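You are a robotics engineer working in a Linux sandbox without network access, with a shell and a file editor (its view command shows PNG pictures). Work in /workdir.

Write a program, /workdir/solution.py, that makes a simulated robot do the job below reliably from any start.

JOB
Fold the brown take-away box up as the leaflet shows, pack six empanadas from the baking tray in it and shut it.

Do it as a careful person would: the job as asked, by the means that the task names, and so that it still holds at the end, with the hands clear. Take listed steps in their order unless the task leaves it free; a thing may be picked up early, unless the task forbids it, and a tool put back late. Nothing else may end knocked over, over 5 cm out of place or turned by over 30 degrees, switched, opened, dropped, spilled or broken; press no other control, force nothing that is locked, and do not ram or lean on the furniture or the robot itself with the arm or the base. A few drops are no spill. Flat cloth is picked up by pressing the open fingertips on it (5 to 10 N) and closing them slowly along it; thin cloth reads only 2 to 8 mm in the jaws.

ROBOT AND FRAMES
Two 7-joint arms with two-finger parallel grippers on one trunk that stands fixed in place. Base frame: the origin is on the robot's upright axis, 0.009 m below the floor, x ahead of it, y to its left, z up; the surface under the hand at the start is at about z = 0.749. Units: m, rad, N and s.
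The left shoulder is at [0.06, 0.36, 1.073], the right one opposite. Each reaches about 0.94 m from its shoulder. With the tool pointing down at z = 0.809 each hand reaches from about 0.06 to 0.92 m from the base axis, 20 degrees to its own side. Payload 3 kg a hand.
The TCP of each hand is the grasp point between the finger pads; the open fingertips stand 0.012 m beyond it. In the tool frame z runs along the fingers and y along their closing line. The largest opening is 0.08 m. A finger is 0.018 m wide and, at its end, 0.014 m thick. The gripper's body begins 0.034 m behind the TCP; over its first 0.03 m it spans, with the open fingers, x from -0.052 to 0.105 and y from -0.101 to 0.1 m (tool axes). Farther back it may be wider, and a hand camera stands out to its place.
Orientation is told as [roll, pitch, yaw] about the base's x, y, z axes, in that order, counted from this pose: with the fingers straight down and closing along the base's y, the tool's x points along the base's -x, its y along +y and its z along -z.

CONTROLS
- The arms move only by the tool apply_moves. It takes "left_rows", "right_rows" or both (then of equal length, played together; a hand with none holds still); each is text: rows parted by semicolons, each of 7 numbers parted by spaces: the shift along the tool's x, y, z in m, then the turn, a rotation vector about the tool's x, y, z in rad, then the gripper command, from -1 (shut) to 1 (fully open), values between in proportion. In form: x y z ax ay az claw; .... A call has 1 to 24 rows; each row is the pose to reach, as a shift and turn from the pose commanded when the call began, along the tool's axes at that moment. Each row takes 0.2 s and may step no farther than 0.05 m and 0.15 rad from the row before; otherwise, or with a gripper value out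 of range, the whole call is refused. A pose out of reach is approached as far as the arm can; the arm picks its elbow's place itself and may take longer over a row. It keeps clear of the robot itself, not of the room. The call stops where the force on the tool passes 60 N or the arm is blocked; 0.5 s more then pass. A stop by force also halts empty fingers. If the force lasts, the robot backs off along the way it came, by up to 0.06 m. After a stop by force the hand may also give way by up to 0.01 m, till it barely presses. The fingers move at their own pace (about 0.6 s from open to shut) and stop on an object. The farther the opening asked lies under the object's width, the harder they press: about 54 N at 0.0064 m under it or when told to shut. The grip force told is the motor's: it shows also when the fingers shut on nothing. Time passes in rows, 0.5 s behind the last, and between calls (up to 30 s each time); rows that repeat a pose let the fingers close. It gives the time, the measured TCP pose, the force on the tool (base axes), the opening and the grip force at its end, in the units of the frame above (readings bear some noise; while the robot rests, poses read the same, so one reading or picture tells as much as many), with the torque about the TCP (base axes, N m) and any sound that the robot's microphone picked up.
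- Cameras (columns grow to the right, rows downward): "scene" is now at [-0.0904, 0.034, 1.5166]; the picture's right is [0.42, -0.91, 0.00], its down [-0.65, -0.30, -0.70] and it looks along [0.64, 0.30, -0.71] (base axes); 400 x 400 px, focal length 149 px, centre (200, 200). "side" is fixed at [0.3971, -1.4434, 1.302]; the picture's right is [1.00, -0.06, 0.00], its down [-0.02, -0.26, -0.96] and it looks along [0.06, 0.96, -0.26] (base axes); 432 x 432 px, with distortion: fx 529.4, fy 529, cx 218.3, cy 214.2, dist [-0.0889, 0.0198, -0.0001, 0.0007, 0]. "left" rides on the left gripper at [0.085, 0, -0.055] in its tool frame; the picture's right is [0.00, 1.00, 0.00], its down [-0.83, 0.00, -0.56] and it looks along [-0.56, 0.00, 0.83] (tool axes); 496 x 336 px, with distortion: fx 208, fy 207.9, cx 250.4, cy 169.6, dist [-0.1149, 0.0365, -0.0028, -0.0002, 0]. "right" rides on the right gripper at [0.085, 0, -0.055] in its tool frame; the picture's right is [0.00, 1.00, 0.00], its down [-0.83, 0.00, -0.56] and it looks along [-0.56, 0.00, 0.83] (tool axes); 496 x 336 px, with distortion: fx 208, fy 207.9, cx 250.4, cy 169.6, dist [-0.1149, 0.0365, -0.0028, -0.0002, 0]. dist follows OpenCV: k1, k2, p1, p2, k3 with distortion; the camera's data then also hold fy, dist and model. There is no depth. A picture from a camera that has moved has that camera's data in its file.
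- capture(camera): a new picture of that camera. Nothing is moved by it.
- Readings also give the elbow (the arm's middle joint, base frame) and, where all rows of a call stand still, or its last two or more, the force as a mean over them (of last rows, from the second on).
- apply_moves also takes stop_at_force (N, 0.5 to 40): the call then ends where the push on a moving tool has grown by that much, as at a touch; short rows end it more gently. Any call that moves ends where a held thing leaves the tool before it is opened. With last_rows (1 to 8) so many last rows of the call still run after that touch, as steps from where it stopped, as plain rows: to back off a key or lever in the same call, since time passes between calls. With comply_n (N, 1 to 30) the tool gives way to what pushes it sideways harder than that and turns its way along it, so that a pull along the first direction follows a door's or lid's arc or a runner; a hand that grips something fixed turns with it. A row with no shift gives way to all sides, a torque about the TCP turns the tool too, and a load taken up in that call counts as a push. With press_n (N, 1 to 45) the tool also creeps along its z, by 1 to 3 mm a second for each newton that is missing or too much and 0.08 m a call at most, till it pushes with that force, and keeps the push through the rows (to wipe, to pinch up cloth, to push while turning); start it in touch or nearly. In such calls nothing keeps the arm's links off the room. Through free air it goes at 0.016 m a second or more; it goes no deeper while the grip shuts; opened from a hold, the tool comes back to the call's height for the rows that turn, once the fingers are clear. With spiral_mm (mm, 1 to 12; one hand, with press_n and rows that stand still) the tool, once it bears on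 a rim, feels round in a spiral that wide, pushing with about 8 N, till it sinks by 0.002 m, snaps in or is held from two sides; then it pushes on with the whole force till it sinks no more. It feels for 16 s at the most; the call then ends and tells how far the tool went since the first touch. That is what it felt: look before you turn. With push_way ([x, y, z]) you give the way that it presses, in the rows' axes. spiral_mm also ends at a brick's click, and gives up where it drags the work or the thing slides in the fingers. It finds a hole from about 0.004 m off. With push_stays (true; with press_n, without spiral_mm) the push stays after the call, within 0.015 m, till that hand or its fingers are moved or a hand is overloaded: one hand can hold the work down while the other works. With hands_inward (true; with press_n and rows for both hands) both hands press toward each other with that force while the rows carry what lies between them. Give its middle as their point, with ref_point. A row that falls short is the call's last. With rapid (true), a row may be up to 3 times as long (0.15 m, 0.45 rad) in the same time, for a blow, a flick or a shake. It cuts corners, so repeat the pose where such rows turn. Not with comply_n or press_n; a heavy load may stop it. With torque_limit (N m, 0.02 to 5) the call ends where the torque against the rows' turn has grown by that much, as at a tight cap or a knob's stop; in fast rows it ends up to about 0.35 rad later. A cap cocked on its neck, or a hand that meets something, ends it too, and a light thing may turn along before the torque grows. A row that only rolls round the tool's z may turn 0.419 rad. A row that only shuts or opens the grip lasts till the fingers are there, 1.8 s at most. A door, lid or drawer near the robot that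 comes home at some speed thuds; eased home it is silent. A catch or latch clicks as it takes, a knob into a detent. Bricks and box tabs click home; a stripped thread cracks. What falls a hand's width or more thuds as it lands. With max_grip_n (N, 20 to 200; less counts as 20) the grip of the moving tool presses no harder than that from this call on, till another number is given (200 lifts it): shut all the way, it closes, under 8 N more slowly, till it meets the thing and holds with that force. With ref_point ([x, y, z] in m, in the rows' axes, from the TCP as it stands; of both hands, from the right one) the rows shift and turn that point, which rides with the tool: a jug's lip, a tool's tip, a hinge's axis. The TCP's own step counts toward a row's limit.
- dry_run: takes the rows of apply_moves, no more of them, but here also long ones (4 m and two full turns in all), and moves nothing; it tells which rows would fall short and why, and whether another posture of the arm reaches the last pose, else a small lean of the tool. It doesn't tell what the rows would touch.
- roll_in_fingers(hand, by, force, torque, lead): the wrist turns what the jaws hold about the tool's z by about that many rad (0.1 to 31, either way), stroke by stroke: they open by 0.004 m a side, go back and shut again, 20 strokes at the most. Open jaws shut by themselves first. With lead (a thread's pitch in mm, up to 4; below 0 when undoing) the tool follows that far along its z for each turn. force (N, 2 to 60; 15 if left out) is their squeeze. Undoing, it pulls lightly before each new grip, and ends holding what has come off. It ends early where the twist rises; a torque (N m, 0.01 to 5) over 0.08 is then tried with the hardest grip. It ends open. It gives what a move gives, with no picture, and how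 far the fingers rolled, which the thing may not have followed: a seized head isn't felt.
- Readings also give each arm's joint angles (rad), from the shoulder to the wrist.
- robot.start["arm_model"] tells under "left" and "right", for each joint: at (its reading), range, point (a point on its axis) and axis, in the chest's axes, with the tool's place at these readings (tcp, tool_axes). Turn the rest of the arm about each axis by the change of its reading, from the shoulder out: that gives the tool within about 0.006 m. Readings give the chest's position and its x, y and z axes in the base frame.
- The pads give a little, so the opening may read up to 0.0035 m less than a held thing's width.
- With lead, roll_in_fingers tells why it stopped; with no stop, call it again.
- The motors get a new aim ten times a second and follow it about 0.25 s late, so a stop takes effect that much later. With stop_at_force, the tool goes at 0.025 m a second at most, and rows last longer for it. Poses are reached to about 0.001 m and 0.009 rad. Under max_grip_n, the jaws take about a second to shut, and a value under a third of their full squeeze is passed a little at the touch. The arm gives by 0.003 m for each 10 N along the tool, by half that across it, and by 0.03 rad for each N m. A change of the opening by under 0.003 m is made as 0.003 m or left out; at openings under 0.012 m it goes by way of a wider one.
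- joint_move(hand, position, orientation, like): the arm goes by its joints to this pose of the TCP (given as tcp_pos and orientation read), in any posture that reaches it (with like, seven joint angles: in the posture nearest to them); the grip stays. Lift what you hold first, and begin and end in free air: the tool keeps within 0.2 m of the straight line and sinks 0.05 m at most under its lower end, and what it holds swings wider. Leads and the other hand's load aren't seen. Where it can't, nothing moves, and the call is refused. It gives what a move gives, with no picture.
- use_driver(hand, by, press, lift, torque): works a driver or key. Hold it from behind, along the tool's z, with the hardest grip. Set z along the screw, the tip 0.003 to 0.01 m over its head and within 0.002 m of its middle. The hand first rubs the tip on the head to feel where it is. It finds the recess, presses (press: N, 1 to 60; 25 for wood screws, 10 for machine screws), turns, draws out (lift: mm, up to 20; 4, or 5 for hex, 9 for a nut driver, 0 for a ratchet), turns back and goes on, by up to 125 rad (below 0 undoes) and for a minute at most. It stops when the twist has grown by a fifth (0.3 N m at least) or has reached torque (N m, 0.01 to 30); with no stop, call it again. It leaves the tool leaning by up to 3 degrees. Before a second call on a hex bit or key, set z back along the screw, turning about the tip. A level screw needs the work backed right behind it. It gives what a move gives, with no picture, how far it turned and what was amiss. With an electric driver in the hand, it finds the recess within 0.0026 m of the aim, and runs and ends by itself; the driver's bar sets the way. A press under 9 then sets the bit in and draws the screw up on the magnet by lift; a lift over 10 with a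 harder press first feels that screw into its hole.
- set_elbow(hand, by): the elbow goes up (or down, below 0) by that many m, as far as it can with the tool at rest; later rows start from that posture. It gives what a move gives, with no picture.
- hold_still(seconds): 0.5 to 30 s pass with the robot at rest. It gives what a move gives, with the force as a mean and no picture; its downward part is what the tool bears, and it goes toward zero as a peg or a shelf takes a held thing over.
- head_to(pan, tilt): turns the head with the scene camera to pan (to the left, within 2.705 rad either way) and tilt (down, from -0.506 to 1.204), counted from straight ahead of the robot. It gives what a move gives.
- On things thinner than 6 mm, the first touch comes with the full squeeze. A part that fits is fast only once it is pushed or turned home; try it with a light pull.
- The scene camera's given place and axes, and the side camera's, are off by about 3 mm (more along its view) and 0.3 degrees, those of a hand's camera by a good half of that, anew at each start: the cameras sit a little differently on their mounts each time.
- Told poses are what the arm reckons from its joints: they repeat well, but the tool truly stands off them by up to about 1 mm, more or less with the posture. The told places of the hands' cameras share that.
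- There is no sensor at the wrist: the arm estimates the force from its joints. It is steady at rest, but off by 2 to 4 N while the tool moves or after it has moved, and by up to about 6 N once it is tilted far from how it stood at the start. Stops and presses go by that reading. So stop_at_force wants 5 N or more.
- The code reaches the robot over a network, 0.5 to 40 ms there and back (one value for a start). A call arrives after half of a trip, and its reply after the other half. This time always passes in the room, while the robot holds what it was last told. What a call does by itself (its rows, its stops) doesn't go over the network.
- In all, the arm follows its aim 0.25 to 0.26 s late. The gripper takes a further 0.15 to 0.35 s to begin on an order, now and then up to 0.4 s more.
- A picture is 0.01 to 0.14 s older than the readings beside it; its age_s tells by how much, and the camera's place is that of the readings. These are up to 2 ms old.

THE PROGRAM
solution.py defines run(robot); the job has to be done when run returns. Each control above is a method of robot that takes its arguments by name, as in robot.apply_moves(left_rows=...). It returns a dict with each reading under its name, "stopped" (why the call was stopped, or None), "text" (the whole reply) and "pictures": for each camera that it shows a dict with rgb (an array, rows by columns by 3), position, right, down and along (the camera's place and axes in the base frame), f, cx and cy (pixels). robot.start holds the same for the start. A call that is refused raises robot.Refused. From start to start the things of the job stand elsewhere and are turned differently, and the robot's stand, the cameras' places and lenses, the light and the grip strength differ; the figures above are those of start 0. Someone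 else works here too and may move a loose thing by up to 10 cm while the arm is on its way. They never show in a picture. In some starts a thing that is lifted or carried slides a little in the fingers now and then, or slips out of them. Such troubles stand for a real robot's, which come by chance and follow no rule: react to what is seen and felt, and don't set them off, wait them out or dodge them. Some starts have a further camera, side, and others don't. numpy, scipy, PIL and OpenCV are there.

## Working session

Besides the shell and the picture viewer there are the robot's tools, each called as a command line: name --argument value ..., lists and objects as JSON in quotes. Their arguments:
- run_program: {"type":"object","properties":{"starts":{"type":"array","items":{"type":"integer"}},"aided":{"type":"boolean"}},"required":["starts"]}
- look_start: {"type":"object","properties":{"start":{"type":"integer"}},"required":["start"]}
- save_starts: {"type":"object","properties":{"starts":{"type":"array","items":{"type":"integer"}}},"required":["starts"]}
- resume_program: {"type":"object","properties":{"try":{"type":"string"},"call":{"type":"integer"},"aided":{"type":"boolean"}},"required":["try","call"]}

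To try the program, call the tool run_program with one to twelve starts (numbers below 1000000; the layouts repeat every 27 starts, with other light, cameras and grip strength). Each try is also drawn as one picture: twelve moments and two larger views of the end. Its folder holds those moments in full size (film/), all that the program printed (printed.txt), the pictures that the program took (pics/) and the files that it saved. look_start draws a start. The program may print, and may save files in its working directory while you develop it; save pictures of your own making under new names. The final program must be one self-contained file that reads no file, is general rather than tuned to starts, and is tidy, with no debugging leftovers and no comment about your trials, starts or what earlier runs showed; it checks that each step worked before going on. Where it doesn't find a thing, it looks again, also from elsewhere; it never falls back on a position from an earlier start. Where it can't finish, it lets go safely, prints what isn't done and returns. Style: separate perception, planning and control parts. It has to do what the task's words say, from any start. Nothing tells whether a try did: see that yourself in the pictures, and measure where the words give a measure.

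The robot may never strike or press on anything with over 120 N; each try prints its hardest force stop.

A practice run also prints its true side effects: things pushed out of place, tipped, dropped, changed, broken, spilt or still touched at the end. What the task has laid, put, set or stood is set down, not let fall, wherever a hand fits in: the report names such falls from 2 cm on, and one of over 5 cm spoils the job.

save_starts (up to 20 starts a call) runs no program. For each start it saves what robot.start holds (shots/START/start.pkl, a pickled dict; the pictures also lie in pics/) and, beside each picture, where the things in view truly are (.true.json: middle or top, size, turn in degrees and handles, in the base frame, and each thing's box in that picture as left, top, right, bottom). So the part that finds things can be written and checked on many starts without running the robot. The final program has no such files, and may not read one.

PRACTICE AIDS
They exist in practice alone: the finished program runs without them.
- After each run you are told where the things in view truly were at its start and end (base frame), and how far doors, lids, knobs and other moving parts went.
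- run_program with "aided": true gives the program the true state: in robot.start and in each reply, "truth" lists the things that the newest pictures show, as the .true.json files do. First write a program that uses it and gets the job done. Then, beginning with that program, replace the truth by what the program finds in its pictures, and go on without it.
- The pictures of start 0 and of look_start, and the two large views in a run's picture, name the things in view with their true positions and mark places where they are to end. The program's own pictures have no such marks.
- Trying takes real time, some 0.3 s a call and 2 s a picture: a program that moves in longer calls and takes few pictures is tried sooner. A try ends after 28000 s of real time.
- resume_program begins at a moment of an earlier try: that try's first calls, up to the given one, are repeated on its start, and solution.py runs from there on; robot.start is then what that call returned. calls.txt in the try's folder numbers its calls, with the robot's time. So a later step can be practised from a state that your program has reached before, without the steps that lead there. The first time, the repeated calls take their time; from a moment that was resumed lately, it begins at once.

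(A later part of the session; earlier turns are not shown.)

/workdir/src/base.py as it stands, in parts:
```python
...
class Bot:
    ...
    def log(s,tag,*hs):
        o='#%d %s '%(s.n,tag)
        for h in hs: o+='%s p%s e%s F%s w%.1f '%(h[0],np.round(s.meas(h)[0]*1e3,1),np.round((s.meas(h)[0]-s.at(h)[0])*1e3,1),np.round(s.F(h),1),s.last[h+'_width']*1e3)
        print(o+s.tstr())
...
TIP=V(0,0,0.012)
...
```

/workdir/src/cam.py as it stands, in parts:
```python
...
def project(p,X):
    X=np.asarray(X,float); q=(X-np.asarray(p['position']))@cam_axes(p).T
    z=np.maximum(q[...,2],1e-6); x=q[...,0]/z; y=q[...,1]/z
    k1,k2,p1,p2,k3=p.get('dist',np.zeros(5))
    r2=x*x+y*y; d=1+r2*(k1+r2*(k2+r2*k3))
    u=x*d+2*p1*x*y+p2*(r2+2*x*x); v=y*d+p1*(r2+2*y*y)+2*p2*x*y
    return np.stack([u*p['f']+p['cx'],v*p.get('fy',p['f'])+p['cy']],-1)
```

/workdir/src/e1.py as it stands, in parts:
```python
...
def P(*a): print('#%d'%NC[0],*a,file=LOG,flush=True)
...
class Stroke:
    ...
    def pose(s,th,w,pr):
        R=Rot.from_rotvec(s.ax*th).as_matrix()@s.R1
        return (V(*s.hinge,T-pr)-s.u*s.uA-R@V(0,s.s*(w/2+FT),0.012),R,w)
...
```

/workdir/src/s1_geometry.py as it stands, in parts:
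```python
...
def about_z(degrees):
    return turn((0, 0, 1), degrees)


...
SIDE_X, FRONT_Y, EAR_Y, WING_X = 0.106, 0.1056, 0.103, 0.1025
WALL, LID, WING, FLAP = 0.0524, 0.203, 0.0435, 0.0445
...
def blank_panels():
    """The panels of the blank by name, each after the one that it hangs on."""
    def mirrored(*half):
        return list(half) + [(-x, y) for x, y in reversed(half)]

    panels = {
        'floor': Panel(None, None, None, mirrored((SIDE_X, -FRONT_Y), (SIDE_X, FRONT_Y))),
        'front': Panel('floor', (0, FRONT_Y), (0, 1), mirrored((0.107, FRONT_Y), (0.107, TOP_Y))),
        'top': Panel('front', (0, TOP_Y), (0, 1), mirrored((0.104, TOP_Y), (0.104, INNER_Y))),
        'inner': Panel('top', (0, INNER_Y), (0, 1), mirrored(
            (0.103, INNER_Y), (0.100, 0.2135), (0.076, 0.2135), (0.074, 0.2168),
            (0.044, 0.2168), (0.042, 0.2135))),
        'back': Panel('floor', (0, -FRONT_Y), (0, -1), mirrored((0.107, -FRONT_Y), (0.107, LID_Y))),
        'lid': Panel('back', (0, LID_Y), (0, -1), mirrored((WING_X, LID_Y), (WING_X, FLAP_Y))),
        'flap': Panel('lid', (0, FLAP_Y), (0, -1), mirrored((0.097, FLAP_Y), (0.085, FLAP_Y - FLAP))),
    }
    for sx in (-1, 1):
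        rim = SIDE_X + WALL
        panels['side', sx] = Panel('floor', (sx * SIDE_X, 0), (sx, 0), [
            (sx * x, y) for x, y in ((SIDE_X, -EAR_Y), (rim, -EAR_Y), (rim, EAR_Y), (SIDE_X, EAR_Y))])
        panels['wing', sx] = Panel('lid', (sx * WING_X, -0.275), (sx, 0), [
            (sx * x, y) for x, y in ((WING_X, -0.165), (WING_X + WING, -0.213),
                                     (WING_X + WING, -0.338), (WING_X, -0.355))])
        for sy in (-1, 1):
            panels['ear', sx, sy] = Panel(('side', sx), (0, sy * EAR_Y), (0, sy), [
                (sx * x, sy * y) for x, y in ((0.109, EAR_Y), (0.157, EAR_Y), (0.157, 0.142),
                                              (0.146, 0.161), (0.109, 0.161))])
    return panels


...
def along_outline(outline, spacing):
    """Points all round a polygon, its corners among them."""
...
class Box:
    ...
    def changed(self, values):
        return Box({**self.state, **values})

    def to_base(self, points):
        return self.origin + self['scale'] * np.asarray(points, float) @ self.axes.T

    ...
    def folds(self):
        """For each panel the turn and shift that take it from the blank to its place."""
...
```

```bash
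cd /workdir; cat > src/s2_perception.py <<'EOF'


# ======================================================================
# Perception
# ======================================================================

# Colours are told apart by their warmth: log(red / blue), counted from white.
TABLE_WARMTH, CARD_WARMTH, PASTRY_WARMTH = -0.13, 0.17, 0.72
PAD_MIDDLE = vec(0.0002, 0.005, 0.0016)   # of a pad's picture, tool axes, y from its face
RIMS = {name: np.insert(along_outline(panel.outline, 0.006), 2, CARD / 2, axis=1)
        for name, panel in PANELS.items()}


def sample(image, pixels, outside=0.0):
    """Values of an image at pixel places that need not be whole."""
    return ndimage.map_coordinates(image, [pixels[..., 1] - 0.5, pixels[..., 0] - 0.5],
                                   order=1, cval=outside, output=np.float32)


def fill(mask, pixels):
    cv2.fillPoly(mask, [np.round((pixels - 0.5) * 8).astype(np.int32)], 1, shift=3)


class View:
    """A picture with its camera's geometry and the kind of each pixel."""

    def __init__(self, picture):
        self.rgb = cv2.GaussianBlur(picture['rgb'].astype(np.float32), (0, 0), 0.7)
        self.shape = self.rgb.shape[:2]
        self.position = np.array(picture['position'], float)
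        self.axes = np.array([picture[k] for k in ('right', 'down', 'along')], float)
        self.focal = vec(picture['f'], picture.get('fy', picture['f']))
        self.centre = vec(picture['cx'], picture['cy'])
        self.dist = np.array(picture.get('dist', np.zeros(5)), float)
        self.warmth = np.log((self.rgb[..., 0] + 4) / (self.rgb[..., 2] + 4))
        self.seen = np.ones(self.shape, bool)
        self.card = self.table = self.evidence = None

    def classify(self, white, solids):
        """Sorts the pixels, given white's warmth and the corners of what blocks the view."""
        hidden = np.zeros(self.shape, np.uint8)
        for corners in solids:
            if ((corners - self.position) @ self.axes[2]).min() > 0:
                fill(hidden, cv2.convexHull(self.project(corners).astype(np.float32))[:, 0])
        self.seen = hidden == 0
        self.warmth = self.warmth - white
        reddish = np.log((self.rgb[..., 0] + 4) / (self.rgb[..., 1] + 4)) > white / 2 - 0.06
        self.card = self.seen & reddish & (self.warmth > CARD_WARMTH)
        self.table = self.seen & (self.warmth < TABLE_WARMTH)
        self.evidence = np.where(self.card, 1.0, np.where(self.table, -1.0, -0.4)) * self.seen

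    def project(self, points):
        local = (np.asarray(points, float) - self.position) @ self.axes.T
        flat = local[..., :2] / np.maximum(local[..., 2:], 0.01)
        x, y = np.clip(flat[..., 0], -2, 2), np.clip(flat[..., 1], -2, 2)
        k1, k2, p1, p2, k3 = self.dist
        r2 = np.minimum(x * x + y * y, 3.2)
        radial = 1 + r2 * (k1 + r2 * (k2 + r2 * k3))
        skew = np.stack([2 * p1 * x * y + p2 * (r2 + 2 * x * x), p1 * (r2 + 2 * y * y) + 2 * p2 * x * y], -1)
        return (flat * radial[..., None] + skew) * self.focal + self.centre

    def rays(self, pixels):
        flat = ((np.asarray(pixels, float) - self.centre) / self.focal).reshape(-1, 1, 2)
        flat = cv2.undistortPoints(flat, np.eye(3), self.dist)[:, 0]
        return np.insert(flat, 2, 1.0, axis=1) @ self.axes

    def on_level(self, pixels, z):
        rays = self.rays(pixels)
        return self.position + rays * ((z - self.position[2]) / rays[:, 2:])

    def near(self, image, point, radius):
        """The median of an image round the place where a point shows."""
        u, v = self.project(point).astype(int)
        return float(np.median(image[v - radius:v + radius, u - radius:u + radius]))


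class Grid:
    """Square cells on a level plane of the base frame."""

    def __init__(self, middle, half, cell):
        self.cell = cell
        self.corner = np.asarray(middle[:2]) - half
        steps = (np.arange(int(2 * half / cell)) + 0.5) * cell
        x, y = np.meshgrid(self.corner[0] + steps, self.corner[1] + steps)
        self.points = np.dstack([x, y, np.full_like(x, middle[2])])

    def cells(self, points):
        return (np.asarray(points)[..., :2] - self.corner) / self.cell

    def gather(self, view, image):
        return sample(image.astype(np.float32), view.project(self.points))


def block(pose, xs, ys, zs):
    return pose.pos + np.array([(x, y, z) for x in xs for y in ys for z in zs]) @ pose.axes.T


def finger_solids(pose):
    half = pose.width / 2
    return [np.vstack([block(pose, (-0.012, 0.012), (s * (half - 0.003), s * (half + 0.017)), (TIP + 0.003,)),
                       block(pose, (-0.013, 0.013), (s * (half - 0.003), s * (half + 0.031)), (-0.036,))])
            for s in (-1, 1)]


def hand_solids(pose):
    """Convex pieces, as their corners, that cover a hand."""
    return finger_solids(pose) + [block(pose, (-0.055, 0.032), (-0.106, 0.106), (-0.032, -0.06))]


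def arm_solids(pose):
    """The same for a hand with its camera and wrist."""
    return hand_solids(pose) + [block(pose, (-0.055, 0.035), (-0.106, 0.106), (-0.06, -0.11)),
                                block(pose, (0.0, 0.11), (-0.025, 0.025), (-0.03, -0.11)),
                                block(pose, (-0.07, 0.07), (-0.07, 0.07), (-0.11, -0.27))]


def mount_error(view, pose):
    """How far a hand's camera sits off its told place, in tool axes, by its two black pads."""
    brightness = view.rgb.max(2)
    pixels, areas = [], []
    for s in (-1, 1):
        pad = pose.pos + pose.axes @ (PAD_MIDDLE * (1, s, 1) + (0, s * pose.width / 2, 0))
        dark = view.near(brightness, pad, 8)
        light = view.near(brightness, finger_shaft(pose, s), 4)
        blobs, _ = ndimage.label(ndimage.binary_opening(brightness < dark + 0.35 * (light - dark), np.ones((7, 7))))
        u, v = view.project(pad).astype(int)
        rows, columns = np.nonzero(blobs == blobs[v, u])
        pixels.append((columns.mean() + 0.5, rows.mean() + 0.5))
        areas.append(len(rows))
    rays = view.rays(pixels) @ pose.axes
    if max(areas) > 1.08 * min(areas) or rays[1, 1] - rays[0, 1] < 0.1:
        return None
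    depth = (pose.width + 2 * PAD_MIDDLE[1]) / (rays[1, 1] - rays[0, 1])
    error = PAD_MIDDLE * (1, 0, 1) - depth * rays.mean(0) - (view.position - pose.pos) @ pose.axes
    return error if np.linalg.norm(error) < 0.01 else None


def finger_shaft(pose, side):
    return pose.pos + pose.axes @ vec(0.003, side * (pose.width / 2 + 0.012), -0.016)


def rims(box):
    """The rim points of each panel, and its normal, in the base frame."""
    return {name: (box.to_base(RIMS[name] @ axes.T + shift), box.axes @ axes[:, 2])
            for name, (axes, shift) in box.folds().items()}


def silhouette(view, panel_rims):
    mask = np.zeros(view.shape, np.uint8)
    for points, _ in panel_rims.values():
        fill(mask, view.project(points))
    return mask


def likeness(box, views):
    """Pixels of card that the box explains, less those that it covers wrongly."""
    panel_rims = rims(box)
    return sum(view.evidence[silhouette(view, panel_rims) > 0].sum() for view in views)


def outline_offsets(view, panel_rims, reach):
    """Searches across the box's expected outline for the card's true edge.

    For each rim point it gives the outward direction in the picture, how many pixels out
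    the edge lies, whether one was found, and whether the point is on the visible outline.
    """
    mask = silhouette(view, panel_rims)
    pixels, normals = [], []
    for points, normal in panel_rims.values():
        here = view.project(points)
        along = np.roll(here, -1, 0) - np.roll(here, 1, 0)
        out = along[:, ::-1] * (1, -1) / (np.linalg.norm(along, axis=1, keepdims=True) + 1e-9)
        out *= np.round(sample(mask, here - 2.5 * out) - sample(mask, here + 2.5 * out))[:, None]
        thickness = np.abs(((view.project(points + normal * CARD / 2) - here) * out).sum(1, keepdims=True))
        pixels.append(here + out * thickness)
        normals.append(out)
    pixels, normals = np.vstack(pixels), np.vstack(normals)
    steps = np.arange(-reach - 3, reach + 3.1, 0.5)
    lines = pixels[:, None] + steps[:, None] * normals[:, None]
    shown = normals.any(1) & (sample(view.seen, lines[:, np.abs(steps) < 5]).min(1) > 0.99)
    warmth = np.minimum(sample(view.warmth, lines), 0.5)
    rows = np.arange(len(lines))[:, None]
    drop = ndimage.correlate1d(sample(view.evidence, lines), np.repeat([1, 0, -1], [6, 1, 6]) / 6, axis=1)
    best = 6 + np.argmax((drop - 0.5 * np.abs(steps) / reach)[:, 6:-6], 1)[:, None]
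    edge = warmth[rows, best + np.arange(-6, 7)]
    inside, outside = edge[:, :2].mean(1, keepdims=True), edge[:, -2:].mean(1, keepdims=True)
    share = np.clip((edge - outside) / np.maximum(inside - outside, 0.05), 0, 1)
    offsets = steps[best[:, 0]] + (share.sum(1) - 6.5) * 0.5
    found = shown & (drop[rows, best][:, 0] > 0.9)
    return normals, offsets, found, shown


def fit_box(prior, views, spreads, start=None):
    """Fits the box's outline to the pictures.

    spreads tells which values may change and by about how much. It gives the box
    and the share of its visible outline on which an edge of card then lies.
    """
    names = list(spreads)
    spread = np.array([spreads[name] for name in names], float)
    box, agreement = start or prior, 0.0
    for reach in (16, 16, 12, 8, 6, 4, 4, 3):
        panel_rims = rims(box)
        points = [np.vstack([p for p, _ in moved.values()]) for moved in [panel_rims] + [
            rims(box.changed({name: box[name] + 0.01 * spreads[name]})) for name in names]]
        slopes, offsets, visible = [], [], 1
        for view in views:
            normals, offset, found, shown = outline_offsets(view, panel_rims, reach)
            across = (view.project(np.array(points)[:, found]) * normals[found]).sum(2)
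            slopes.append((across[1:] - across[0]).T / 0.01)
            offsets.append(offset[found])
            visible += shown.sum()
        slopes, offsets = np.vstack(slopes), np.concatenate(offsets)
        back = np.array([prior[name] - box[name] for name in names]) / spread
        step = np.zeros(len(names))
        for _ in range(4):
            weight = 0.2 / (1 + ((offsets - slopes @ step) / (reach / 3)) ** 2)
            step = np.linalg.solve(slopes.T * weight @ slopes + np.eye(len(names)),
                                   slopes.T @ (weight * offsets) + back)
        box = box.changed({name: box[name] + change for name, change in zip(names, step * spread)})
        agreement = (np.abs(offsets - slopes @ step) < 2.5).sum() / max(visible, 40)
    return box, agreement


def search_box(box, views, half, turns):
    """Slides and turns the box's picture over the table till it covers the card best."""
    grid = Grid(box.origin, half + 0.5, 0.005)
    evidence = sum(grid.gather(view, view.evidence) for view in views)
    patch = Grid(box.origin, 0.5, grid.cell)
    best = (-np.inf, box)
    for change in turns:
        turned = box.changed({'yaw': box['yaw'] + change})
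        shape = np.zeros(patch.points.shape[:2], np.uint8)
        for points, _ in rims(turned).values():
            fill(shape, patch.cells(points))
        _, score, _, place = cv2.minMaxLoc(cv2.matchTemplate(evidence, shape.astype(np.float32), cv2.TM_CCORR))
        if score > best[0]:
            x, y = box.origin[:2] + np.array(place) * grid.cell - half
            best = (score, turned.changed({'x': x, 'y': y}))
    return best[1]
EOF
cat > tools/t.py <<'EOF'
import pickle, json, glob, os, time, sys
for _f in ('s1_geometry','s2_perception','s3_planning'):
    if os.path.exists(f'/workdir/src/{_f}.py'): exec(compile(open(f'/workdir/src/{_f}.py').read(),_f,'exec'))
np.set_printoptions(precision=4,suppress=True,linewidth=200)
def ori2R(o): return Rotation.from_euler('xyz',o).as_matrix()@DOWN
def poseof(d,h): return Pose(np.array(d[h+'_tcp_pos']),ori2R(d[h+'_orientation']),d[h+'_width'])
TN={'right side':('side',-1),'left side':('side',1),'back wall':'back','front wall':'front','wall top':'top','inner wall':'inner','lid':'lid','lid flap':'flap','right lid wing':('wing',-1),'left lid wing':('wing',1),
'right back ear':('ear',-1,-1),'left back ear':('ear',1,-1),'right front ear':('ear',-1,1),'left front ear':('ear',1,1)}
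PIV={'right side':(-0.106,0),'left side':(0.106,0),'back wall':(0,-0.1057),'front wall':(0,0.1056),'lid':(0,-0.158),'lid flap':(0,-0.361),'right lid wing':(-0.1025,-0.2597),'left lid wing':(0.1025,-0.2597)}
def alltruth(k): return list({(t['name'],tuple(t.get('centre',[0]))):t for f in glob.glob(f'/workdir/shots/{k}/pics/*.true.json') for t in json.load(open(f))['things']}.values())
def truebox(T):
    A=[];B=[];st={};zs=[];y0=None
    for t in T:
        if t['name'][20:] in TN: st[TN[t['name'][20:]]]=t['now']
    for t in T:
        n=t['name'][20:]
        if t['name']=='brown take-away box': A.append((0,0));B.append(t['centre'][:2]); y0=t['yaw']+180; zs+=[t['centre'][2]-CARD/2,t['foot_top_z'][0]]
        if n in PIV and ('lid' not in n or abs(st.get('back',0))<3): A.append(PIV[n]);B.append(t['pivot'][:2])
    if y0 is None: return None
    A=np.array(A);B=np.array(B); a=A-A.mean(0);c=B-B.mean(0); w=0.01
    y=np.degrees(np.arctan2((a[:,0]*c[:,1]-a[:,1]*c[:,0]).sum()+w*sin(y0),(a*c).sum()+w*cos(y0)))
    o=B.mean(0)-about_z(y)[:2,:2]@A.mean(0)
    return Box({'x':o[0],'y':o[1],'z':np.mean(zs),'yaw':y,**st})
def overlay(v,box,s=1):
    im=cv2.resize(v.rgb[:,:,::-1].astype(np.uint8),None,fx=s,fy=s); im[cv2.resize((~v.seen).astype(np.uint8),None,fx=s,fy=s)>0]//=2
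    for p,_ in rims(box).values(): cv2.polylines(im,[np.round((v.project(p)*s-.5)*8).astype(np.int32)],True,(0,0,255),1,cv2.LINE_AA,3)
    return im
def montage(ims,cols,out='/workdir/v/c.png'):
    H=max(i.shape[0] for i in ims);W=max(i.shape[1] for i in ims)
    ims=[np.pad(i,((0,H-i.shape[0]),(0,W-i.shape[1]),(0,0))) for i in ims]
    while len(ims)%cols: ims.append(ims[0]*0)
    cv2.imwrite(out,np.vstack([np.hstack(ims[r:r+cols]) for r in range(0,len(ims),cols)]))
def startviews(k,cal=True):
    d=pickle.load(open(f'/workdir/shots/{k}/start.pkl','rb')); P={h:poseof(d,h) for h in HANDS}; V={}
    for h in HANDS:
        v=V[h]=View(d['pictures'][h]); v.err=mount_error(v,P[h])
        if v.err is not None and cal: v.position+=P[h].axes@v.err
        v.classify(np.mean([v.near(v.warmth,finger_shaft(P[h],s),5) for s in (-1,1)]),hand_solids(P[h])+arm_solids(P[OTHER[h]]))
    v=V['scene']=View(d['pictures']['scene']); v.classify(np.median(v.warmth),arm_solids(P['left'])+arm_solids(P['right']))
    return d,V
EOF
cat > /tmp/a.py <<'EOF'
exec(open('/workdir/tools/t.py').read())
R=[];ims=[]
for k in sorted(int(x) for x in os.listdir('shots')):
    d,V=startviews(k); tb=truebox(alltruth(k)); t=time.time()
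    b=search_box(Box(dict(x=.55,y=0,z=.745,yaw=0)),list(V.values()),0.6,range(-180,180,4)); t1=time.time()
    f,ag=fit_box(b,[V['right']],dict(x=.05,y=.05,z=.02,yaw=10)); t2=time.time()
    e=[*(f.origin-tb.origin)*1e3,f['yaw']-tb['yaw']]
    if V['right'].err is not None: R.append(e+list(DOWN@V['right'].err*1e3))
    if ag<.85 or V['right'].err is None or k<4: print(k,np.round((b.origin-tb.origin)*1e3),round(b['yaw']-tb['yaw']),np.round(e,1),'%.2f'%ag,V['right'].err,'%.1f %.1f'%(t1-t,t2-t1))
    if k in (1,13): ims.append(overlay(V['right'],f,1.6))
R=np.array(R);print(R.mean(0),R.std(0),(R[:,:3]-R[:,4:]).std(0),abs(R).max(0),sep='\n'); montage(ims,2)
EOF
python /tmp/a.py
```

```text
0 [ 1. -2. -4.] 1 [-0.4  0.2  1.8  0. ] 0.94 [-0.0019  0.0014 -0.0023] 0.2 0.1
1 [ 3. -3. -4.] -1 [0.3 0.9 2.2 0.1] 0.94 [0.0013 0.0008 0.0011] 0.2 0.1
2 [-3.  2.  9.] 0 [ 0.9  3.3  1.3 -0.4] 0.96 [ 0.0007 -0.0013  0.001 ] 0.2 0.1
3 [-4.  2.  3.] 0 [ 0.9  1.7 -0.5  0.3] 0.95 [-0.0012  0.0004  0.0023] 0.2 0.1
4 [ 3.  1. -4.] 1 [ 0.8 -0.2  1.9  0.2] 0.94 None 0.2 0.1
30 [-4.  2.  3.] 0 [2.  3.9 0.2 0.3] 0.95 None 0.2 0.1
31 [ 3.  1. -4.] 1 [0.3 0.9 2.5 0.2] 0.95 None 0.2 0.1
32 [-1.  4.  3.] 0 [-3.5  4.8  7.3 -0.2] 0.95 None 0.2 0.1
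[-0.0823  0.8628  1.9828 -0.0056  0.3226 -0.5104 -0.0346]
[0.812  0.8947 0.8406 0.1626 1.7023 1.0279 2.1102]
[1.9678 1.2752 2.1373]
[1.6849 3.3053 4.5992 0.3747 4.8713 3.2072 3.9924]
```

View /workdir/v/c.png

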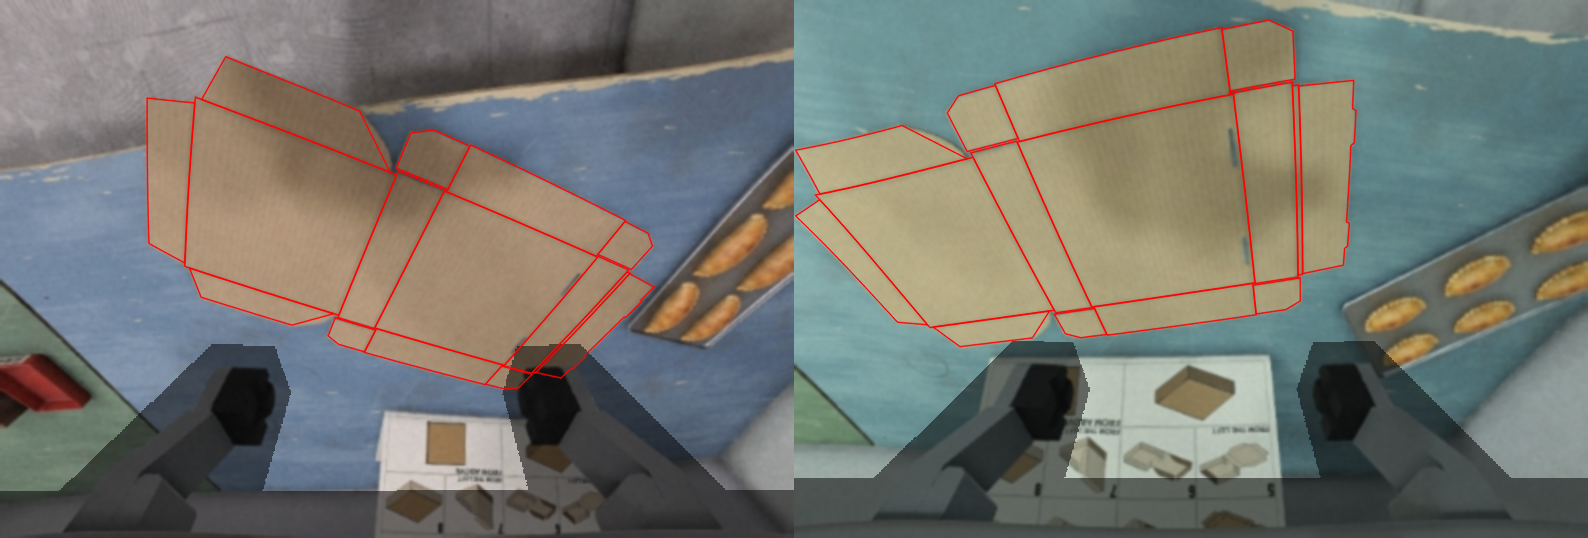

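```bash
cd /workdir; cat > /tmp/a.py <<'EOF'
exec(open('/workdir/tools/t.py').read())
O=[];acc=0;n=0
s=0.0005; ys=np.arange(0.24,-0.43,-s); xs=np.arange(0.18,-0.18,-s); Y,X=np.meshgrid(ys,xs); G=np.dstack([X,Y,0*X+CARD])
for k in sorted(int(x) for x in os.listdir('shots')):
    d,V=startviews(k); tb=truebox(alltruth(k)); v=V['right']
    if v.err is None: continue
    f,ag=fit_box(tb,[v],dict(x=.05,y=.05,yaw=10))
    nr,off,found,shown=outline_offsets(v,rims(f),4)
    P=np.vstack([p for p,_ in rims(f).values()]); uv=v.project(P)
    T=np.vstack([np.roll(p,-1,0)-np.roll(p,1,0) for p,_ in rims(f).values()]); T/=np.linalg.norm(T,axis=1)[:,None]
    mm=np.linalg.norm(np.cross(v.on_level(uv+nr,P[0,2])-v.on_level(uv,P[0,2]),T),axis=1)*1e3
    O.append(np.where(found,[off*mm,mm],np.nan))
    uv=v.project(f.to_base(G)); w=sample(v.seen,uv)/np.linalg.norm(f.to_base(G)-v.position,axis=2)**4; acc=acc+np.dstack([sample(v.rgb[...,c],uv)*w for c in (2,1,0)]); n=n+w
O=np.array(O); i=0
import warnings; warnings.simplefilter('ignore')
for name,pn in PANELS.items():
    C=np.array(pn.outline); o=''
    for a,b in zip(C,np.roll(C,-1,0)):
        c=int(np.ceil(np.linalg.norm(b-a)/0.006)); seg=O[:,0,i+1:i+c]; px=O[:,1,i+1:i+c]; i+=c
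        if np.isfinite(seg).sum()>8*c: o+=' (%d,%d)>(%d,%d):%.1f[%.1f]'%(*a*1e3,*b*1e3,np.nanmedian(seg),np.nanmedian(px))
    print(name,o)
im=(acc/n[...,None]); im=np.clip((im-im.mean())*1.8+128,0,255).astype(np.uint8)
for pn in PANELS.values(): cv2.polylines(im,[np.array([[(ys[0]-y)/s*8,(xs[0]-x)/s*8] for x,y in pn.outline]).astype(np.int32)],True,(0,0,255),1,cv2.LINE_AA,3)
cv2.imwrite('v/c.png',im)
EOF
python /tmp/a.py
```

```text
floor 
front 
top 
inner  (103,164)>(100,213):1.4[2.6] (100,213)>(76,213):1.1[2.6] (74,216)>(44,216):0.2[2.5] (42,213)>(-42,213):0.9[2.3] (-44,216)>(-74,216):0.1[2.2] (-76,213)>(-100,213):0.9[2.1] (-100,213)>(-103,164):0.5[1.7]
back 
lid 
flap  (97,-361)>(85,-405):1.7[2.7] (85,-405)>(-85,-405):1.1[2.3] (-85,-405)>(-97,-361):0.5[1.4]
('side', -1)  (-158,-103)>(-158,103):0.2[1.4]
('wing', -1)  (-102,-165)>(-146,-213):5.5[1.7] (-146,-213)>(-146,-338):0.5[1.4] (-146,-338)>(-102,-355):1.0[1.7]
('ear', -1, -1)  (-157,-103)>(-157,-142):-0.1[1.4] (-157,-142)>(-146,-161):0.7[1.4] (-146,-161)>(-109,-161):1.4[1.6]
('ear', -1, 1)  (-157,103)>(-157,142):0.0[1.5] (-157,142)>(-146,161):0.8[1.6] (-146,161)>(-109,161):1.3[1.9]
('side', 1)  (158,-103)>(158,103):1.0[2.9]
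('wing', 1)  (102,-165)>(146,-213):6.1[2.2] (146,-213)>(146,-338):1.8[2.8] (146,-338)>(102,-355):1.4[2.7]
('ear', 1, -1)  (157,-103)>(157,-142):0.7[2.9] (157,-142)>(146,-161):1.3[2.8] (146,-161)>(109,-161):1.4[2.1]
('ear', 1, 1)  (157,103)>(157,142):0.8[2.9] (157,142)>(146,161):1.4[3.2] (146,161)>(109,161):1.0[2.4]
```

View /workdir/v/c.png

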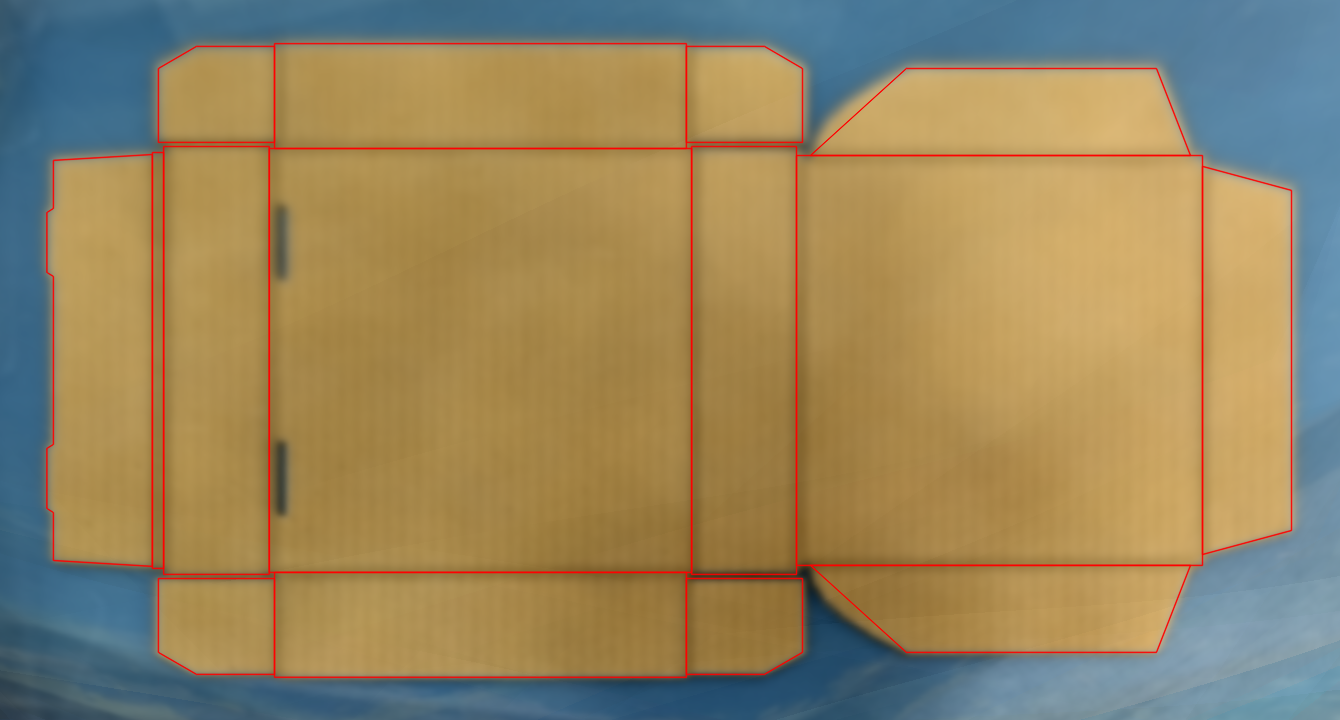

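```bash
cd /workdir; python - <<'EOF'
import re
s=open('src/s1_geometry.py').read()
s=s.replace("""((WING_X, -0.165), (WING_X + WING, -0.213),
                                     (WING_X + WING, -0.338), (WING_X, -0.355))])""","""((WING_X, -0.165), (0.114, -0.169), (0.131, -0.187),
                                     (0.146, -0.213), (0.146, -0.338), (WING_X, -0.355))])""")
s=s.replace("(0.157, EAR_Y), (0.157, 0.142),\n                                              (0.146, 0.161), (0.109, 0.161)","(0.1565, EAR_Y), (0.1565, 0.143),\n                                              (0.146, 0.1615), (0.109, 0.1615)")
open('src/s1_geometry.py','w').write(s)
s=open('src/s2_perception.py').read()
s=s.replace("(share.sum(1) - 6.5) * 0.5","(share.sum(1) - 6.5) * 0.5 - BLEED").replace("PAD_MIDDLE = vec","BLEED = 0.4                               # pixels by which blur widens bright card\nPAD_MIDDLE = vec")
open('src/s2_perception.py','w').write(s)
EOF
cat > /tmp/a.py <<'EOF'
exec(open('/workdir/tools/t.py').read())
ims=[]
for k in (0,1,3,6,7,8,10,11,12,17,19,21):
    d,V=startviews(k); tb=truebox(alltruth(k))
    g=Grid(tb.origin+[0.05,0,0],0.75,0.004)
    tab=np.max([g.gather(v,v.table) for v in V.values()],0)>.5; card=np.max([g.gather(v,v.card) for v in V.values()],0)>.5
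    im=np.dstack([g.gather(V['scene'],V['scene'].rgb[...,c]) for c in (2,1,0)])*.7
    im[tab,0]+=100; im[card,2]+=80; im=np.clip(im,0,255).astype(np.uint8)
    for y in (.36,-.36): cv2.circle(im,tuple(g.cells([.06,y]).astype(int)),int(.78/.004),(0,255,0),1)
    im=np.ascontiguousarray(im.transpose(1,0,2)[::-1,::-1][40:-40]); cv2.putText(im,str(k),(5,20),0,0.7,(0,0,255),2); ims.append(im)
montage(ims,4)
EOF
python /tmp/a.py
```

```text
(no output)
```

View /workdir/v/c.png

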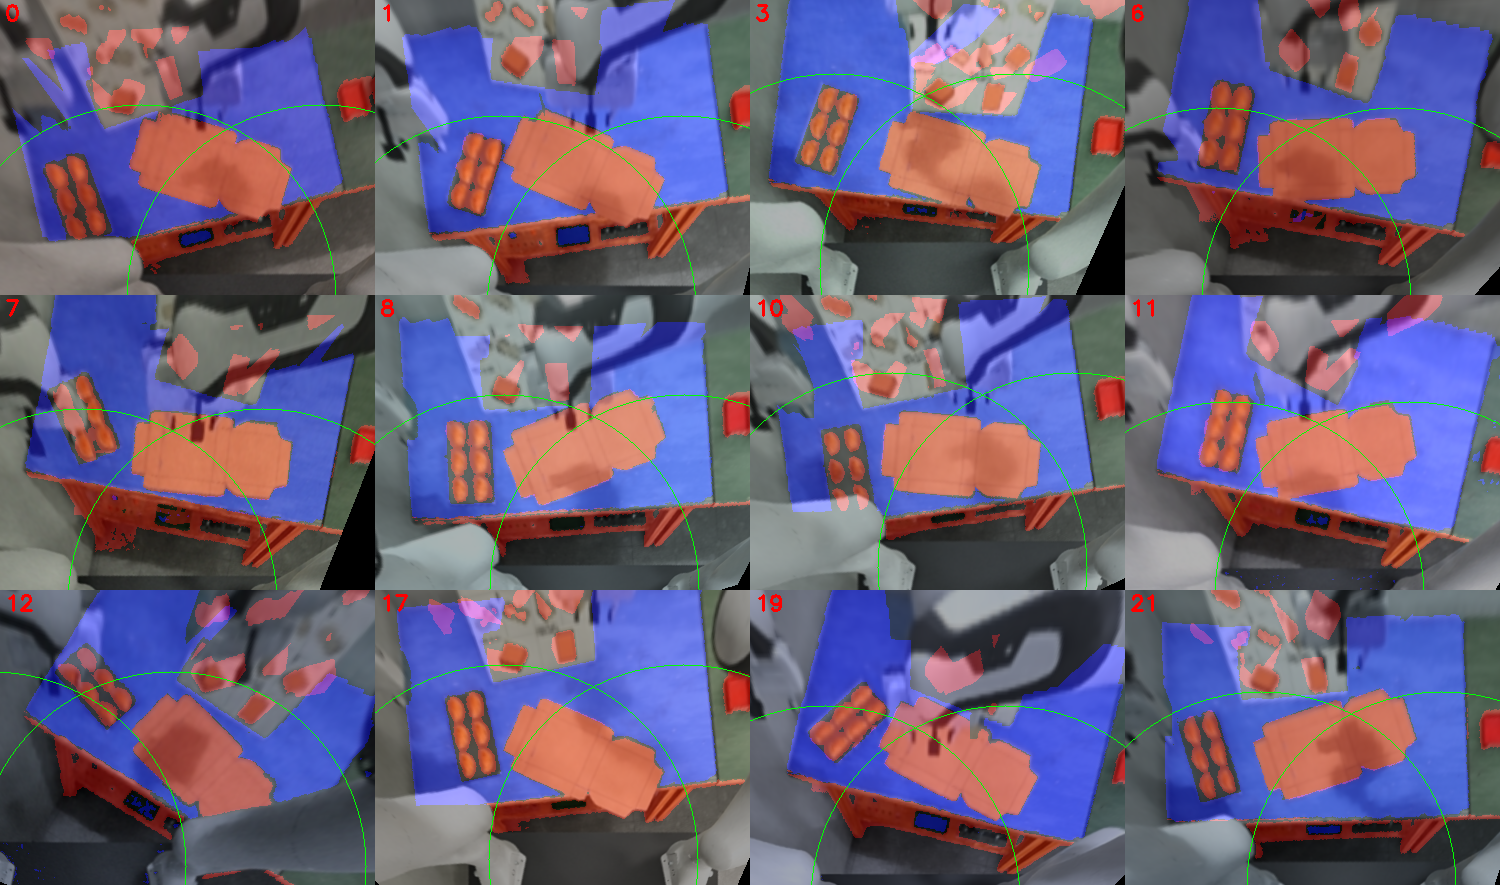

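```bash
cd /workdir; cat runs/*/printed.txt | grep -E '^   #' | sed -E 's/^   #[0-9]+ //; s/[0-9.]+/N/g' | sort | uniq -c | sort -rn | head -20 | cut -c1-330; grep -h -A12 -i "dry" runs/00*/printed.txt | head -30 | cut -c1-300; cat runs/020*/log.txt | head -70
```

```text
     15 stops so far: N, the hardest at N N
     12 hardest press of base, trunk or arm so far: N N
     10 stopped in row N (right hand): the force on the tool passed its limit at N N (the readings are from after the stop); the commanded pose is now the measured one
      6 stopped in row N (left hand): the held thing left the tool; the commanded pose is now the measured one
      3 the right forearm leant on something, up to N N / hardest press of base, trunk or arm so far: N N
      2 stopped in row N (right hand): the force on the tool passed its limit at N N (the readings are from after th
      2 left_mean force: [N, -N, -N] / right_mean force: [-N, -N, N]
      1 the left forearm leant on something, up to N N / hardest press of base, trunk or arm so far: N N / stopped i
      1 the left forearm leant on something, up to N N / hardest press of base, trunk or arm so far: N N
      1 stops so far: N, the hardest at N N / stopped in row N (right hand): the force on the tool passed its limit at N N (the readings are from after the stop); the commanded pose is now the measured one
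      1 stopped in row N (left hand): touch's line, as far along as the tool got
      1 stopped in row N (left hand): the force on the tool passed its limit at N N (the readings are from after the
      1 stopped in row N (left hand): the force on the tool changed by as much as was asked; the commanded pose now lies on the row's line, as far along as the tool got
      1 right hand out of reach, approached as far as the arm can: row N (row N: the arm would meet the other arm; short by N m and N rad)
      1 left hand out of reach, approached as far as the arm can: row N (row N: the arm would meet the other arm; short by N m and N rad)
--- stick left side phi0 0 a 23
press th-1.4 phi0 w79.4 g0 Fz28 M0.24 a22 gap5 h0.8 sh0 
lean  th-1.3 phi0 w80.0 g0 Fz25 M0.83 a22 gap6 h0.8 sh0 
lean  th-1.3 phi0 w80.0 g0 Fz26 M1.13 a23 gap5 h0.8 sh1 
lean  th-0.9 phi0 w80.0 g0 Fz27 M1.41 a23 gap5 h0.2 sh1 
step  th-0.7 phi0 w77.4 g2 Fz26 M1.36 a22 gap3 h0.0 sh1 
step  th-0.8 phi0 w75.0 g4 Fz25 M1.34 a23 gap0 h0.0 sh2 
step  th-0.3 phi1 w74.7 g15 Fz24 M1.15 a23 gap-0 h0.0 sh2 
tilt  th2.5 phi5 w74.6 g15 Fz22 M1.23 a23 gap-0 h0.1 sh2 
tilt  th5.5 phi9 w74.2 g13 Fz24 M1.14 a23 gap-0 h0.3 sh2 
tilt  th8.1 phi13 w73.9 g11 Fz25 M1.24 a23 gap-0 h-0.2 sh2 
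tilt  th11.1 phi0 w71.5 g0 Fz27 M1.26 a23 gap-1 h-16.3 sh2 
step  th11.5 phi0 w68.2 g0 Fz28 M1.27 a23 gap-5 h-16.6 sh3 
step  th11.6 phi0 w64.5 g0 Fz27 M1.33 a23 gap-8 h-16.9 sh3 
held  th11.6 phi0 w64.5 g0 Fz27 M1.33 a23 gap-8 h-16.9 sh3 
off   th12.6 phi0 w80.0 g0 Fz-1 M0.07 a10 gap38 h-96.1 sh-1 
--- stick left side phi0 0 a 23
press th-1.4 phi0 w79.2 g0 Fz27 M0.14 a22 gap5 h0.7 sh0 
lean  th-1.3 phi0 w80.0 g0 Fz22 M0.95 a23 gap5 h0.7 sh1 
lean  th-1.2 phi0 w80.0 g0 Fz24 M1.16 a23 gap5 h0.6 sh1 
lean  th-1.0 phi0 w80.0 g0 Fz25 M1.25 a23 gap5 h0.3 sh1 
step  th-0.7 phi0 w77.1 g0 Fz25 M1.25 a23 gap2 h-0.2 sh2 
step  th-0.8 phi0 w75.0 g5 Fz24 M1.15 a22 gap1 h0.0 sh2 
step  th-0.3 phi1 w74.9 g16 Fz23 M1.01 a23 gap0 h0.2 sh2 
tilt  th2.2 phi5 w74.9 g14 Fz24 M1.12 a23 gap0 h0.2 sh2 
tilt  th5.4 phi9 w74.6 g13 Fz26 M1.36 a23 gap0 h-0.0 sh2 
tilt  th8.2 phi0 w71.8 g0 Fz28 M1.34 a23 gap-2 h-12.2 sh3 
step  th8.3 phi0 w68.5 g0 Fz28 M1.29 a23 gap-5 h-12.3 sh3 
step  th8.3 phi0 w65.0 g0 Fz28 M1.22 a22 gap-8 h-12.3 sh3 
held  th8.3 phi0 w65.0 g0 Fz28 M1.20 a22 gap-8 h-12.3 sh3 
off   th9.5 phi0 w79.5 g0 Fz-2 M0.36 a10 gap32 h-93.6 sh-0 
--- stick left side phi0 0 a 23
press th-1.4 phi0 w79.0 g0 Fz28 M0.11 a22 gap5 h0.6 sh0 
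lean  th-1.3 phi0 w79.7 g1 Fz24 M0.76 a22 gap6 h0.7 sh0 
lean  th-1.3 phi0 w79.8 g2 Fz24 M1.00 a22 gap6 h0.7 sh0 
lean  th-0.8 phi0 w79.8 g2 Fz25 M1.23 a22 gap6 h0.1 sh0 
step  th-0.5 phi0 w77.1 g2 Fz26 M1.19 a22 gap3 h-0.3 sh1 
step  th-0.6 phi0 w74.6 g2 Fz25 M1.10 a22 gap0 h-0.1 sh2 
step  th-0.6 phi0 w74.1 g15 Fz24 M1.04 a22 gap-0 h-0.1 sh2 
tilt  th2.5 phi5 w73.9 g14 Fz24 M1.21 a22 gap-0 h-0.1 sh2 
tilt  th5.4 phi9 w73.8 g13 Fz24 M1.42 a22 gap-0 h-0.1 sh2 
tilt  th8.1 phi13 w73.4 g11 Fz25 M1.40 a22 gap-0 h-0.1 sh2 
tilt  th11.3 phi0 w71.0 g0 Fz28 M1.29 a22 gap-1 h-16.4 sh2 
step  th11.6 phi0 w67.4 g0 Fz27 M1.28 a22 gap-4 h-16.6 sh3 
step  th11.6 phi0 w63.8 g0 Fz28 M1.30 a22 gap-8 h-16.6 sh4 
held  th11.6 phi0 w63.8 g0 Fz28 M1.28 a22 gap-8 h-16.6 sh4 
off   th12.7 phi0 w80.0 g0 Fz-1 M0.06 a10 gap38 h-95.9 sh-1 
--- stick right side phi0 0 a 23
press th-1.3 phi0 w80.0 g1 Fz38 M-0.77 a24 gap4 h0.6 sh0 
lean  th-1.3 phi0 w79.5 g0 Fz34 M0.07 a23 gap4 h0.8 sh-2 
lean  th-1.3 phi0 w79.7 g0 Fz26 M0.55 a23 gap4 h0.8 sh-2 
lean  th-1.3 phi0 w79.5 g0 Fz26 M0.82 a24 gap4 h0.6 sh-2 
lean  th-1.2 phi0 w79.5 g0 Fz26 M1.06 a24 gap4 h0.6 sh-2 
lean  th-0.7 phi0 w79.4 g0 Fz26 M1.10 a24 gap3 h-0.2 sh-2 
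step  th-1.1 phi0 w76.5 g0 Fz27 M1.04 a24 gap0 h0.4 sh-2 
step  th-0.9 phi0 w76.0 g14 Fz28 M1.04 a24 gap0 h0.5 sh-3 
tilt  th2.1 phi5 w75.5 g12 Fz27 M1.06 a23 gap0 h0.4 sh-4 
tilt  th2.0 phi1 w73.4 g0 Fz-0 M0.18 a21 gap1 h-4.0 sh-7 stopped in row 1 (right hand): the force on the tool passed its limit at 60 N (the readings are from after the stop); the commanded pose is now the measured one
step  th5.4 phi1 w70.1 g0 Fz27 M0.88 a21 gap-2 h-7.7 sh-7 
step  th5.5 phi1 w66.6 g0 Fz28 M0.90 a21 gap-6 h-7.6 sh-6 
held  th5.5 phi1 w66.6 g0 Fz28 M0.93 a21 gap-6 h-7.6 sh-6 
off   th7.9 phi1 w80.0 g0 Fz-1 M-0.17 a6 gap34 h-90.4 sh-4 
--- stick right side phi0 1 a 23
press th-1.3 phi1 w80.0 g0 Fz37 M-0.29 a23 gap5 h1.3 sh-1 
lean  th-1.3 phi1 w79.5 g0 Fz28 M0.61 a24 gap4 h1.4 sh-1 
lean  th-1.2 phi1 w79.5 g0 Fz27 M0.77 a23 gap4 h1.4 sh-2 
lean  th-1.1 phi1 w79.5 g0 Fz26 M1.11 a23 gap4 h1.2 sh-2 
lean  th-0.6 phi1 w79.5 g0 Fz26 M1.14 a23 gap4 h0.6 sh-2 
step  th-0.7 phi1 w76.2 g0 Fz28 M1.31 a23 gap1 h0.4 sh-2 
step  th-0.7 phi1 w74.9 g10 Fz27 M1.25 a22 gap1 h0.7 sh-4 
```

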